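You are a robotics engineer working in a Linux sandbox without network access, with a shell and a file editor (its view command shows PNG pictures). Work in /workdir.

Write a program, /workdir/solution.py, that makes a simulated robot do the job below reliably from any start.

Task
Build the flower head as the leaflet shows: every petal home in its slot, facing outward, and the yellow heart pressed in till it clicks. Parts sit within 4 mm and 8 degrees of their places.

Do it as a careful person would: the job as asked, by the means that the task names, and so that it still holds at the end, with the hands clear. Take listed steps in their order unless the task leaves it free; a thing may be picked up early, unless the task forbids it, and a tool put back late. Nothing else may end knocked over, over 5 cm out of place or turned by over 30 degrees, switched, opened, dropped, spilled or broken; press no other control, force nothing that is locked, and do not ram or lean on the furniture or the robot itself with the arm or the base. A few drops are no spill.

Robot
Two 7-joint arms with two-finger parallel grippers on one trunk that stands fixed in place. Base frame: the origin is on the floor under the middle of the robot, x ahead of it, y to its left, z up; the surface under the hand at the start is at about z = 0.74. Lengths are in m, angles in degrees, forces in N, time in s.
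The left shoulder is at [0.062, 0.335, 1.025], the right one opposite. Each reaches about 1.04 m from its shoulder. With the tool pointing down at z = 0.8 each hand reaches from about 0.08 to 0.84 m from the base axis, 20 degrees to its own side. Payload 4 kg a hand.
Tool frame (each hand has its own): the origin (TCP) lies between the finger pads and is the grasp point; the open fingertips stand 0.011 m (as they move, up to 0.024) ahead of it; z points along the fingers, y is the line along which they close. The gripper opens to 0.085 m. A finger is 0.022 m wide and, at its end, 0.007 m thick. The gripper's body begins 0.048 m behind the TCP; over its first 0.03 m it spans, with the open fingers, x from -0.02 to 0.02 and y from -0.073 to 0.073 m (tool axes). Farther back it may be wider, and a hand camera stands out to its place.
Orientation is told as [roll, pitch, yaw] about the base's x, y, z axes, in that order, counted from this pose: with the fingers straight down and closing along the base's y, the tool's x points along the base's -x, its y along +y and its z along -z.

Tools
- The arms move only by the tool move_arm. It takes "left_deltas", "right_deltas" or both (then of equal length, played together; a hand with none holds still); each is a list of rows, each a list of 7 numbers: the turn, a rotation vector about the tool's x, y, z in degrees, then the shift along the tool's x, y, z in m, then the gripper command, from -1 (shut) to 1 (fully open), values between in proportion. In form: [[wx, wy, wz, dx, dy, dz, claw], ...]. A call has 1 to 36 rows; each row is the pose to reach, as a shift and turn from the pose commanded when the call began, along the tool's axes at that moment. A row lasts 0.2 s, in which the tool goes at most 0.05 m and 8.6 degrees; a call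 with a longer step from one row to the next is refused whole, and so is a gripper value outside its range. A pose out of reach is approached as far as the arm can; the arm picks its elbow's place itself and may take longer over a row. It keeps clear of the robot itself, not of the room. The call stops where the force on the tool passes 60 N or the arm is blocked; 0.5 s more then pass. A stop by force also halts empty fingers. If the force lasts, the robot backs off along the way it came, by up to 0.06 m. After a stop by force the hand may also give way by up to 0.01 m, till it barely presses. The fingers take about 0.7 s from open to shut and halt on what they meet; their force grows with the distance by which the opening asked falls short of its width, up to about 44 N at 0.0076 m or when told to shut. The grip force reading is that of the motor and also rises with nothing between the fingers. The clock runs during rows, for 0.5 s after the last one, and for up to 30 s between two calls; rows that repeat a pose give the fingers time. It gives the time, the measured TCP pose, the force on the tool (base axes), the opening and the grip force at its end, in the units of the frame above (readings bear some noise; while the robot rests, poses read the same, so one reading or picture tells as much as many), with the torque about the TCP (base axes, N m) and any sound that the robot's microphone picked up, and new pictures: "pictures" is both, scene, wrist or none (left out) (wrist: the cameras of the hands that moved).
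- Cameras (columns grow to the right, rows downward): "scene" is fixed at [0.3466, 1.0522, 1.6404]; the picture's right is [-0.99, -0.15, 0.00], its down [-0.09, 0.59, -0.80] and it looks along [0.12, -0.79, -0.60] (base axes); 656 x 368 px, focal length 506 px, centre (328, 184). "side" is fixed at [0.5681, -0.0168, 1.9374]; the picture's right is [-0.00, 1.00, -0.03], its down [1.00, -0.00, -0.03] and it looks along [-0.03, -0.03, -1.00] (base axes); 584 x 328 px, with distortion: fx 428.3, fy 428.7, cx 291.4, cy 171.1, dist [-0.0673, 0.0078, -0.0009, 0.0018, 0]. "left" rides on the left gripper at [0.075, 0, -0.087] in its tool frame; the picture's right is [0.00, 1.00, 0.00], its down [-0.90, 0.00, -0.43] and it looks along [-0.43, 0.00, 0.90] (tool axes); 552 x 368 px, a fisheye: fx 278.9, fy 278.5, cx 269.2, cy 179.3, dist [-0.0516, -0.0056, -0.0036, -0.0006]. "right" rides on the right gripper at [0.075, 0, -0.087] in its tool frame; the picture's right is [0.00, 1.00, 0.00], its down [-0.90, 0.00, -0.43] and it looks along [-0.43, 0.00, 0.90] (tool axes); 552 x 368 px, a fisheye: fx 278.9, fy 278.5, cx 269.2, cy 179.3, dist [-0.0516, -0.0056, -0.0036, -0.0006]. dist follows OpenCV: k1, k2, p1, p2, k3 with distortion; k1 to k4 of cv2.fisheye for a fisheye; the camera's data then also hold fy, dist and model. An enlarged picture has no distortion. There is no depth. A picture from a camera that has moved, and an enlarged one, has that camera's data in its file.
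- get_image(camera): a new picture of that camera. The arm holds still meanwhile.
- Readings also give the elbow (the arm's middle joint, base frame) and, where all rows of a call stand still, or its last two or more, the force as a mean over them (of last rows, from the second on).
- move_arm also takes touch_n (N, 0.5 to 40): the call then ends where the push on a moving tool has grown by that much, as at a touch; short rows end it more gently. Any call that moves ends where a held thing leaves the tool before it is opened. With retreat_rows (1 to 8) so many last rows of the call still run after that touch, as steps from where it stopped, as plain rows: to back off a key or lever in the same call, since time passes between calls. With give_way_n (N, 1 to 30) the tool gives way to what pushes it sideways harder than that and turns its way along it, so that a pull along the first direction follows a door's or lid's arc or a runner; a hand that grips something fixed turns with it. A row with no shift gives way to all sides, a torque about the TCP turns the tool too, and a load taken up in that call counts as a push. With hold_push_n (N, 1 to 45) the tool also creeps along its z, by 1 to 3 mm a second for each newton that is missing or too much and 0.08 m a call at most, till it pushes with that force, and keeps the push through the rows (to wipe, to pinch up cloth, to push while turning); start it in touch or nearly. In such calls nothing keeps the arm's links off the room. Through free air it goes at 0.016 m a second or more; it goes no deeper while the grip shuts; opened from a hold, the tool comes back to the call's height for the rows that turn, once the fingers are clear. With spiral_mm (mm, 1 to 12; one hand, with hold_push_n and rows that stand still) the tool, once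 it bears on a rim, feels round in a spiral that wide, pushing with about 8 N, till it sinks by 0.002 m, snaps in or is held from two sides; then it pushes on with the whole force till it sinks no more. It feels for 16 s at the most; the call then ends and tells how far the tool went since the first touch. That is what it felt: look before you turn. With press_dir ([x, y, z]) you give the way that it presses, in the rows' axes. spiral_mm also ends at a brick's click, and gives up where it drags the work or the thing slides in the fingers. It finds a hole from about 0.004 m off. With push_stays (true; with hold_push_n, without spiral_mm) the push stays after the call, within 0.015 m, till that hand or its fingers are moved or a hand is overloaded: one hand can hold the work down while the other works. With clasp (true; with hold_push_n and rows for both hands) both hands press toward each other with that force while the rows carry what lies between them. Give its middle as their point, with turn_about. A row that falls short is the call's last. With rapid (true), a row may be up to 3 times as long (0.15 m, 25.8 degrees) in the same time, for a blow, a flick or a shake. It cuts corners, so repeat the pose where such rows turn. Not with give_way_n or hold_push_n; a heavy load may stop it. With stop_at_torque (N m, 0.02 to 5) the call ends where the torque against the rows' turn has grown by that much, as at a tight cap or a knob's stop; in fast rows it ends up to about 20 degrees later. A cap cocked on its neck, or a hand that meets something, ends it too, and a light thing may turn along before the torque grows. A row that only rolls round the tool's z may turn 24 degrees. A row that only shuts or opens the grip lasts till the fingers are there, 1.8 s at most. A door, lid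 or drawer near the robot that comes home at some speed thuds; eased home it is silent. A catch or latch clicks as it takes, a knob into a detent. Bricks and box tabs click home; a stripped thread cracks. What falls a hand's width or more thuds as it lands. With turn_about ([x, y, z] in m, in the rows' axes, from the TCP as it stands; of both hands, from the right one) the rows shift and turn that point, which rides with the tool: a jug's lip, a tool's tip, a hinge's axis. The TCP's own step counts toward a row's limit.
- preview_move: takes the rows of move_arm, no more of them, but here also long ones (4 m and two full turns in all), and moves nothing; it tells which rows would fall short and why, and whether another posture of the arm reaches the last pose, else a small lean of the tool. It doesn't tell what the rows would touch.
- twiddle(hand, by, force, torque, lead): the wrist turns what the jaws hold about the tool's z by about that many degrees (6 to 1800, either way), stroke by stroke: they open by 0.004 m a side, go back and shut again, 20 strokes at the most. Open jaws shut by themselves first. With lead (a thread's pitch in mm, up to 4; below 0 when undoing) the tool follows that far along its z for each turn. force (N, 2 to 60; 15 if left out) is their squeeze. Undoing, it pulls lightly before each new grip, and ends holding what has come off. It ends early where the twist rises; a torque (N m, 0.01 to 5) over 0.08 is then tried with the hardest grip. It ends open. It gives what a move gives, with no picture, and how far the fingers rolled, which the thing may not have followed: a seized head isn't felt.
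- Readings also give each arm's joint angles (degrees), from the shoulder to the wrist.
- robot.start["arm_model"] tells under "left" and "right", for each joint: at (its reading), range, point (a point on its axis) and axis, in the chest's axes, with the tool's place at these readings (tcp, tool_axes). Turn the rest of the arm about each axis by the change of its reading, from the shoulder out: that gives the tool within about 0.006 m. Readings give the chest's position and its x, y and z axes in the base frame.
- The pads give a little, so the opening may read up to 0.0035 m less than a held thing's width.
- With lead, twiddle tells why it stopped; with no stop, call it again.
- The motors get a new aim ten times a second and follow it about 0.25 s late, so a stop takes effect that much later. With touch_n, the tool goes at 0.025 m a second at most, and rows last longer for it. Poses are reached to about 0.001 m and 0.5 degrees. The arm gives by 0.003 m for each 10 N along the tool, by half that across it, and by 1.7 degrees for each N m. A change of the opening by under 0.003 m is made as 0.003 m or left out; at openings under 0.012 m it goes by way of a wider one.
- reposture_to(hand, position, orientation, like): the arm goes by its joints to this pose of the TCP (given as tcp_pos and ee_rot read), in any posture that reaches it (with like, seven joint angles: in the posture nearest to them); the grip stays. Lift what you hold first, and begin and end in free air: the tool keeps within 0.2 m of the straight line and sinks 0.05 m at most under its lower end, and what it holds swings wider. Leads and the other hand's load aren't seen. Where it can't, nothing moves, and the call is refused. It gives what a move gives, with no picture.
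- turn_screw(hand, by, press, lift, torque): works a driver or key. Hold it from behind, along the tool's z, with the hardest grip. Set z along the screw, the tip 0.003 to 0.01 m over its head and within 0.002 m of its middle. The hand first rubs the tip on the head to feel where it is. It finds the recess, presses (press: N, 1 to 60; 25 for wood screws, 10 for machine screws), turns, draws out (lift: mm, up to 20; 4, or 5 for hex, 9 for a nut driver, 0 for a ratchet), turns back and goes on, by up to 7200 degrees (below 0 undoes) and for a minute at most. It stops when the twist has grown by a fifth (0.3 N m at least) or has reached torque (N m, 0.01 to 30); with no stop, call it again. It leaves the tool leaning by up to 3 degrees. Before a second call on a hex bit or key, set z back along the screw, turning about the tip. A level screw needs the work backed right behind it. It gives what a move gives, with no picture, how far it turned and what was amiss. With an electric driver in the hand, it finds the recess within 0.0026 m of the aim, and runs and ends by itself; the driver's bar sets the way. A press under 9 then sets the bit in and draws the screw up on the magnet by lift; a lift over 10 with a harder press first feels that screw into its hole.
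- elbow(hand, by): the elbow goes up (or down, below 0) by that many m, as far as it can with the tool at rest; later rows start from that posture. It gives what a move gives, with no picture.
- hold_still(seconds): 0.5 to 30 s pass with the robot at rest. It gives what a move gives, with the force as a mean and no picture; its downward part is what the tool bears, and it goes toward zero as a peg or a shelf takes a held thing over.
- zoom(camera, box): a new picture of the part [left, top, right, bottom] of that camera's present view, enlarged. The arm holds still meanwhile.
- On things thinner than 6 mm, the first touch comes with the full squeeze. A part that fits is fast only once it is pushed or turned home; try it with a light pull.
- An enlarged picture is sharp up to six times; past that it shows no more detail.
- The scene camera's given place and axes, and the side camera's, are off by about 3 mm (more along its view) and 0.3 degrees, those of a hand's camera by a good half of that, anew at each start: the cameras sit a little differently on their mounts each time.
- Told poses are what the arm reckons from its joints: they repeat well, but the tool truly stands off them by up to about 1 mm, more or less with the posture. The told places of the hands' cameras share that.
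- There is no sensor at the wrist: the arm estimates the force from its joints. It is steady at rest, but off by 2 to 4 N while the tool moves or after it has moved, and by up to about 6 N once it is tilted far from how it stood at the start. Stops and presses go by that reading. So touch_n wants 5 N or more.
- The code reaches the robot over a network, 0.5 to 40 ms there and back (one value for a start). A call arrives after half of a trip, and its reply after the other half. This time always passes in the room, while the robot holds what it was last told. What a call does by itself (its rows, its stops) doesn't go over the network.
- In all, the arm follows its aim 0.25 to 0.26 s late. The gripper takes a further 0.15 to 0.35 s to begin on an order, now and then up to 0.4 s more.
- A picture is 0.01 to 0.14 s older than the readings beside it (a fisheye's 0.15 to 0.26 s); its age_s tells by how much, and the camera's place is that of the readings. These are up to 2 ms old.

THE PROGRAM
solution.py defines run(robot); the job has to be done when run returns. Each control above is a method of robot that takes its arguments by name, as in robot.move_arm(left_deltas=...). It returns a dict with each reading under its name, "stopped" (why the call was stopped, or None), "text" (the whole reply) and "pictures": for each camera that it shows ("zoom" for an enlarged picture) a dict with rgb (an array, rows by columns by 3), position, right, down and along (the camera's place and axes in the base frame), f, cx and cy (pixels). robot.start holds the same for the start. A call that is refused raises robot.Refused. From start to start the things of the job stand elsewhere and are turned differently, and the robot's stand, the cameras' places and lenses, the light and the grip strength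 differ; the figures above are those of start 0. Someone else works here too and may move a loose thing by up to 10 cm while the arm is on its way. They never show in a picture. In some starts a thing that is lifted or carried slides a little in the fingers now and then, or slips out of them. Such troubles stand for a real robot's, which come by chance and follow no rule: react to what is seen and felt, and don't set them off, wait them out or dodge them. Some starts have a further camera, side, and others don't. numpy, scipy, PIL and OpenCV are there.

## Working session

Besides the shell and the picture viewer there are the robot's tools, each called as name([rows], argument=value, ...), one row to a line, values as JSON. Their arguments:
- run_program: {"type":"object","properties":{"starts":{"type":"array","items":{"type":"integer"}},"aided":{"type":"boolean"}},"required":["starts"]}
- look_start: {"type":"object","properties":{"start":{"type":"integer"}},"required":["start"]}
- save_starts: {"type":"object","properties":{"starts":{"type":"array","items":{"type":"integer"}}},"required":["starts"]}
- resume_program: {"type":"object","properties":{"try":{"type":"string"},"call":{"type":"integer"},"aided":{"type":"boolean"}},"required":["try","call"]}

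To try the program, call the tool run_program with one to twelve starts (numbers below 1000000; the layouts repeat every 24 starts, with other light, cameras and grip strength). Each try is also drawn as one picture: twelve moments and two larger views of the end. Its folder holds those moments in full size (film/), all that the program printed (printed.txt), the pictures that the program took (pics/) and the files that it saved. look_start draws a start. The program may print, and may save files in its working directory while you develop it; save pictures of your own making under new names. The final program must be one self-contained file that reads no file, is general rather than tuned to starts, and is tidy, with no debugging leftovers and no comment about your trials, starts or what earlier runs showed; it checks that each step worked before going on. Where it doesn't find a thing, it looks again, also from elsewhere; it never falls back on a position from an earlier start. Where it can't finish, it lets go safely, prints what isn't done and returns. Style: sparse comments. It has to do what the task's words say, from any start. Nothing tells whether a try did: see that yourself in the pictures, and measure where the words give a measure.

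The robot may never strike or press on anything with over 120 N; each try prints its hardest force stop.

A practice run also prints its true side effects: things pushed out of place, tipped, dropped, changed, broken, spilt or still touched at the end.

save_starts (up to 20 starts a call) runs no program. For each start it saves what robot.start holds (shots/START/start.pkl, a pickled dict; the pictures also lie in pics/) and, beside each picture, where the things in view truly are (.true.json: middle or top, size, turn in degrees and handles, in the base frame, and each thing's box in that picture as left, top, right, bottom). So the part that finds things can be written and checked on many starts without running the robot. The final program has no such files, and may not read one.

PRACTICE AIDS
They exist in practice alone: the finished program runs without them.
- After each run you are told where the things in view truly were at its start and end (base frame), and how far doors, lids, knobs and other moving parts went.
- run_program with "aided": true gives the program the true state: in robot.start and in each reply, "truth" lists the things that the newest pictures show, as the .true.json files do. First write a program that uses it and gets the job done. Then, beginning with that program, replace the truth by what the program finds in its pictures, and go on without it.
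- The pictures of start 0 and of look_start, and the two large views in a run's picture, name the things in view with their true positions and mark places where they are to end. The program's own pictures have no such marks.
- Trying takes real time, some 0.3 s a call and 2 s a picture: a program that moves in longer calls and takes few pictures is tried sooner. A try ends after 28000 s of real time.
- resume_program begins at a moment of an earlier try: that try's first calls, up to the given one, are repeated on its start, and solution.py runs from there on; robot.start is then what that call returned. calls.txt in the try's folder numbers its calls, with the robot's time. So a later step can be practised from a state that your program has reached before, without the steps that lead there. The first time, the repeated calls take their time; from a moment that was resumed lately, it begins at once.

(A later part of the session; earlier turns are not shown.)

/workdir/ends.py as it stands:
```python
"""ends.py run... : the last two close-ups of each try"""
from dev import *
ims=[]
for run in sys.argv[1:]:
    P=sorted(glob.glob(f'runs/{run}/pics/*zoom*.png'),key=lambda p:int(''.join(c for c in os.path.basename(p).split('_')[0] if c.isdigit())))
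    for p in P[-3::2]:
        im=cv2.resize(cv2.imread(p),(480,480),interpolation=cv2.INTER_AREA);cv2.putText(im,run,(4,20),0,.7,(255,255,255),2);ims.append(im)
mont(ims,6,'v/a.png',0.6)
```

```bash
cd /workdir && python3 ends.py 062_start218 062_start219 062_start220 062_start221 062_start222 062_start223; md5sum solution.py v/solution_final_060.py; for d in runs/06[012]_start*; do echo "$(basename $d) slips=$(grep -cE 'slipped|left the tool' $d/printed.txt) grips=$(grep -c "wasn't gripped" $d/printed.txt) other=$(grep Setback $d/printed.txt | grep -vcE "slipped|left the tool|wasn't gripped") $(tail -1 $d/printed.txt)"; done; ls -la runs/062_start223 | head -20
```

```text
4ed76b654efc9aa215033dec1976454d  solution.py
4ed76b654efc9aa215033dec1976454d  v/solution_final_060.py
060_start200 slips=0 grips=0 other=2 The flower head is built.
060_start201 slips=0 grips=0 other=0 The flower head is built.
060_start202 slips=1 grips=1 other=0 The flower head is built.
060_start203 slips=0 grips=0 other=0 The flower head is built.
060_start204 slips=3 grips=0 other=0 The flower head is built.
060_start205 slips=0 grips=0 other=0 The flower head is built.
060_start206 slips=1 grips=0 other=0 The flower head is built.
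060_start207 slips=1 grips=1 other=0 The flower head is built.
060_start208 slips=0 grips=0 other=0 The flower head is built.
061_start209 slips=3 grips=0 other=0 The flower head is built.
061_start210 slips=1 grips=0 other=0 The flower head is built.
061_start211 slips=0 grips=0 other=0 The flower head is built.
061_start212 slips=0 grips=0 other=0 The flower head is built.
061_start213 slips=1 grips=0 other=0 The flower head is built.
061_start214 slips=0 grips=0 other=0 The flower head is built.
061_start215 slips=0 grips=0 other=0 The flower head is built.
061_start216 slips=0 grips=0 other=0 The flower head is built.
061_start217 slips=0 grips=0 other=0 The flower head is built.
062_start218 slips=0 grips=0 other=0 The flower head is built.
062_start219 slips=0 grips=0 other=0 The flower head is built.
062_start220 slips=0 grips=0 other=1 The flower head is built.
062_start221 slips=0 grips=0 other=0 The flower head is built.
062_start222 slips=0 grips=0 other=0 The flower head is built.
062_start223 slips=1 grips=0 other=0 The flower head is built.
total 1748
drwxr-xr-x   4 agent agent    4096 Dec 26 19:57 .
drwxr-xr-x 191 agent agent    4096 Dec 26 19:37 ..
-rw-r--r--   1 agent agent   18690 Jan  1  1970 calls.txt
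drwxr-xr-x   2 agent agent    4096 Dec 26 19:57 film
-rw-r--r--   1 agent agent 1625343 Jan  1  1970 film.png
drwxr-xr-x   2 agent agent   12288 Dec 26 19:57 pics
-rw-r--r--   1 agent agent      70 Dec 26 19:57 printed.txt
-rw-r--r--   1 agent agent  113425 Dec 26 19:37 solution.py
```

View /workdir/v/a.png

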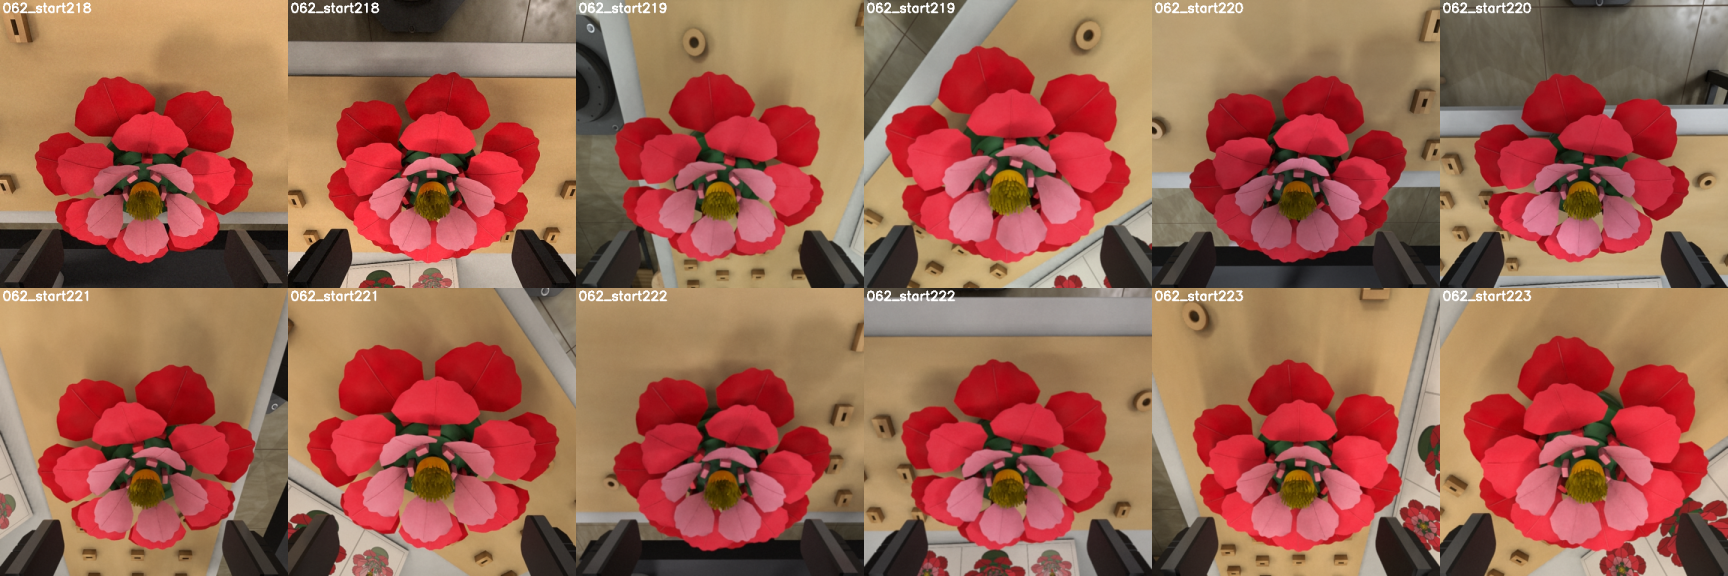

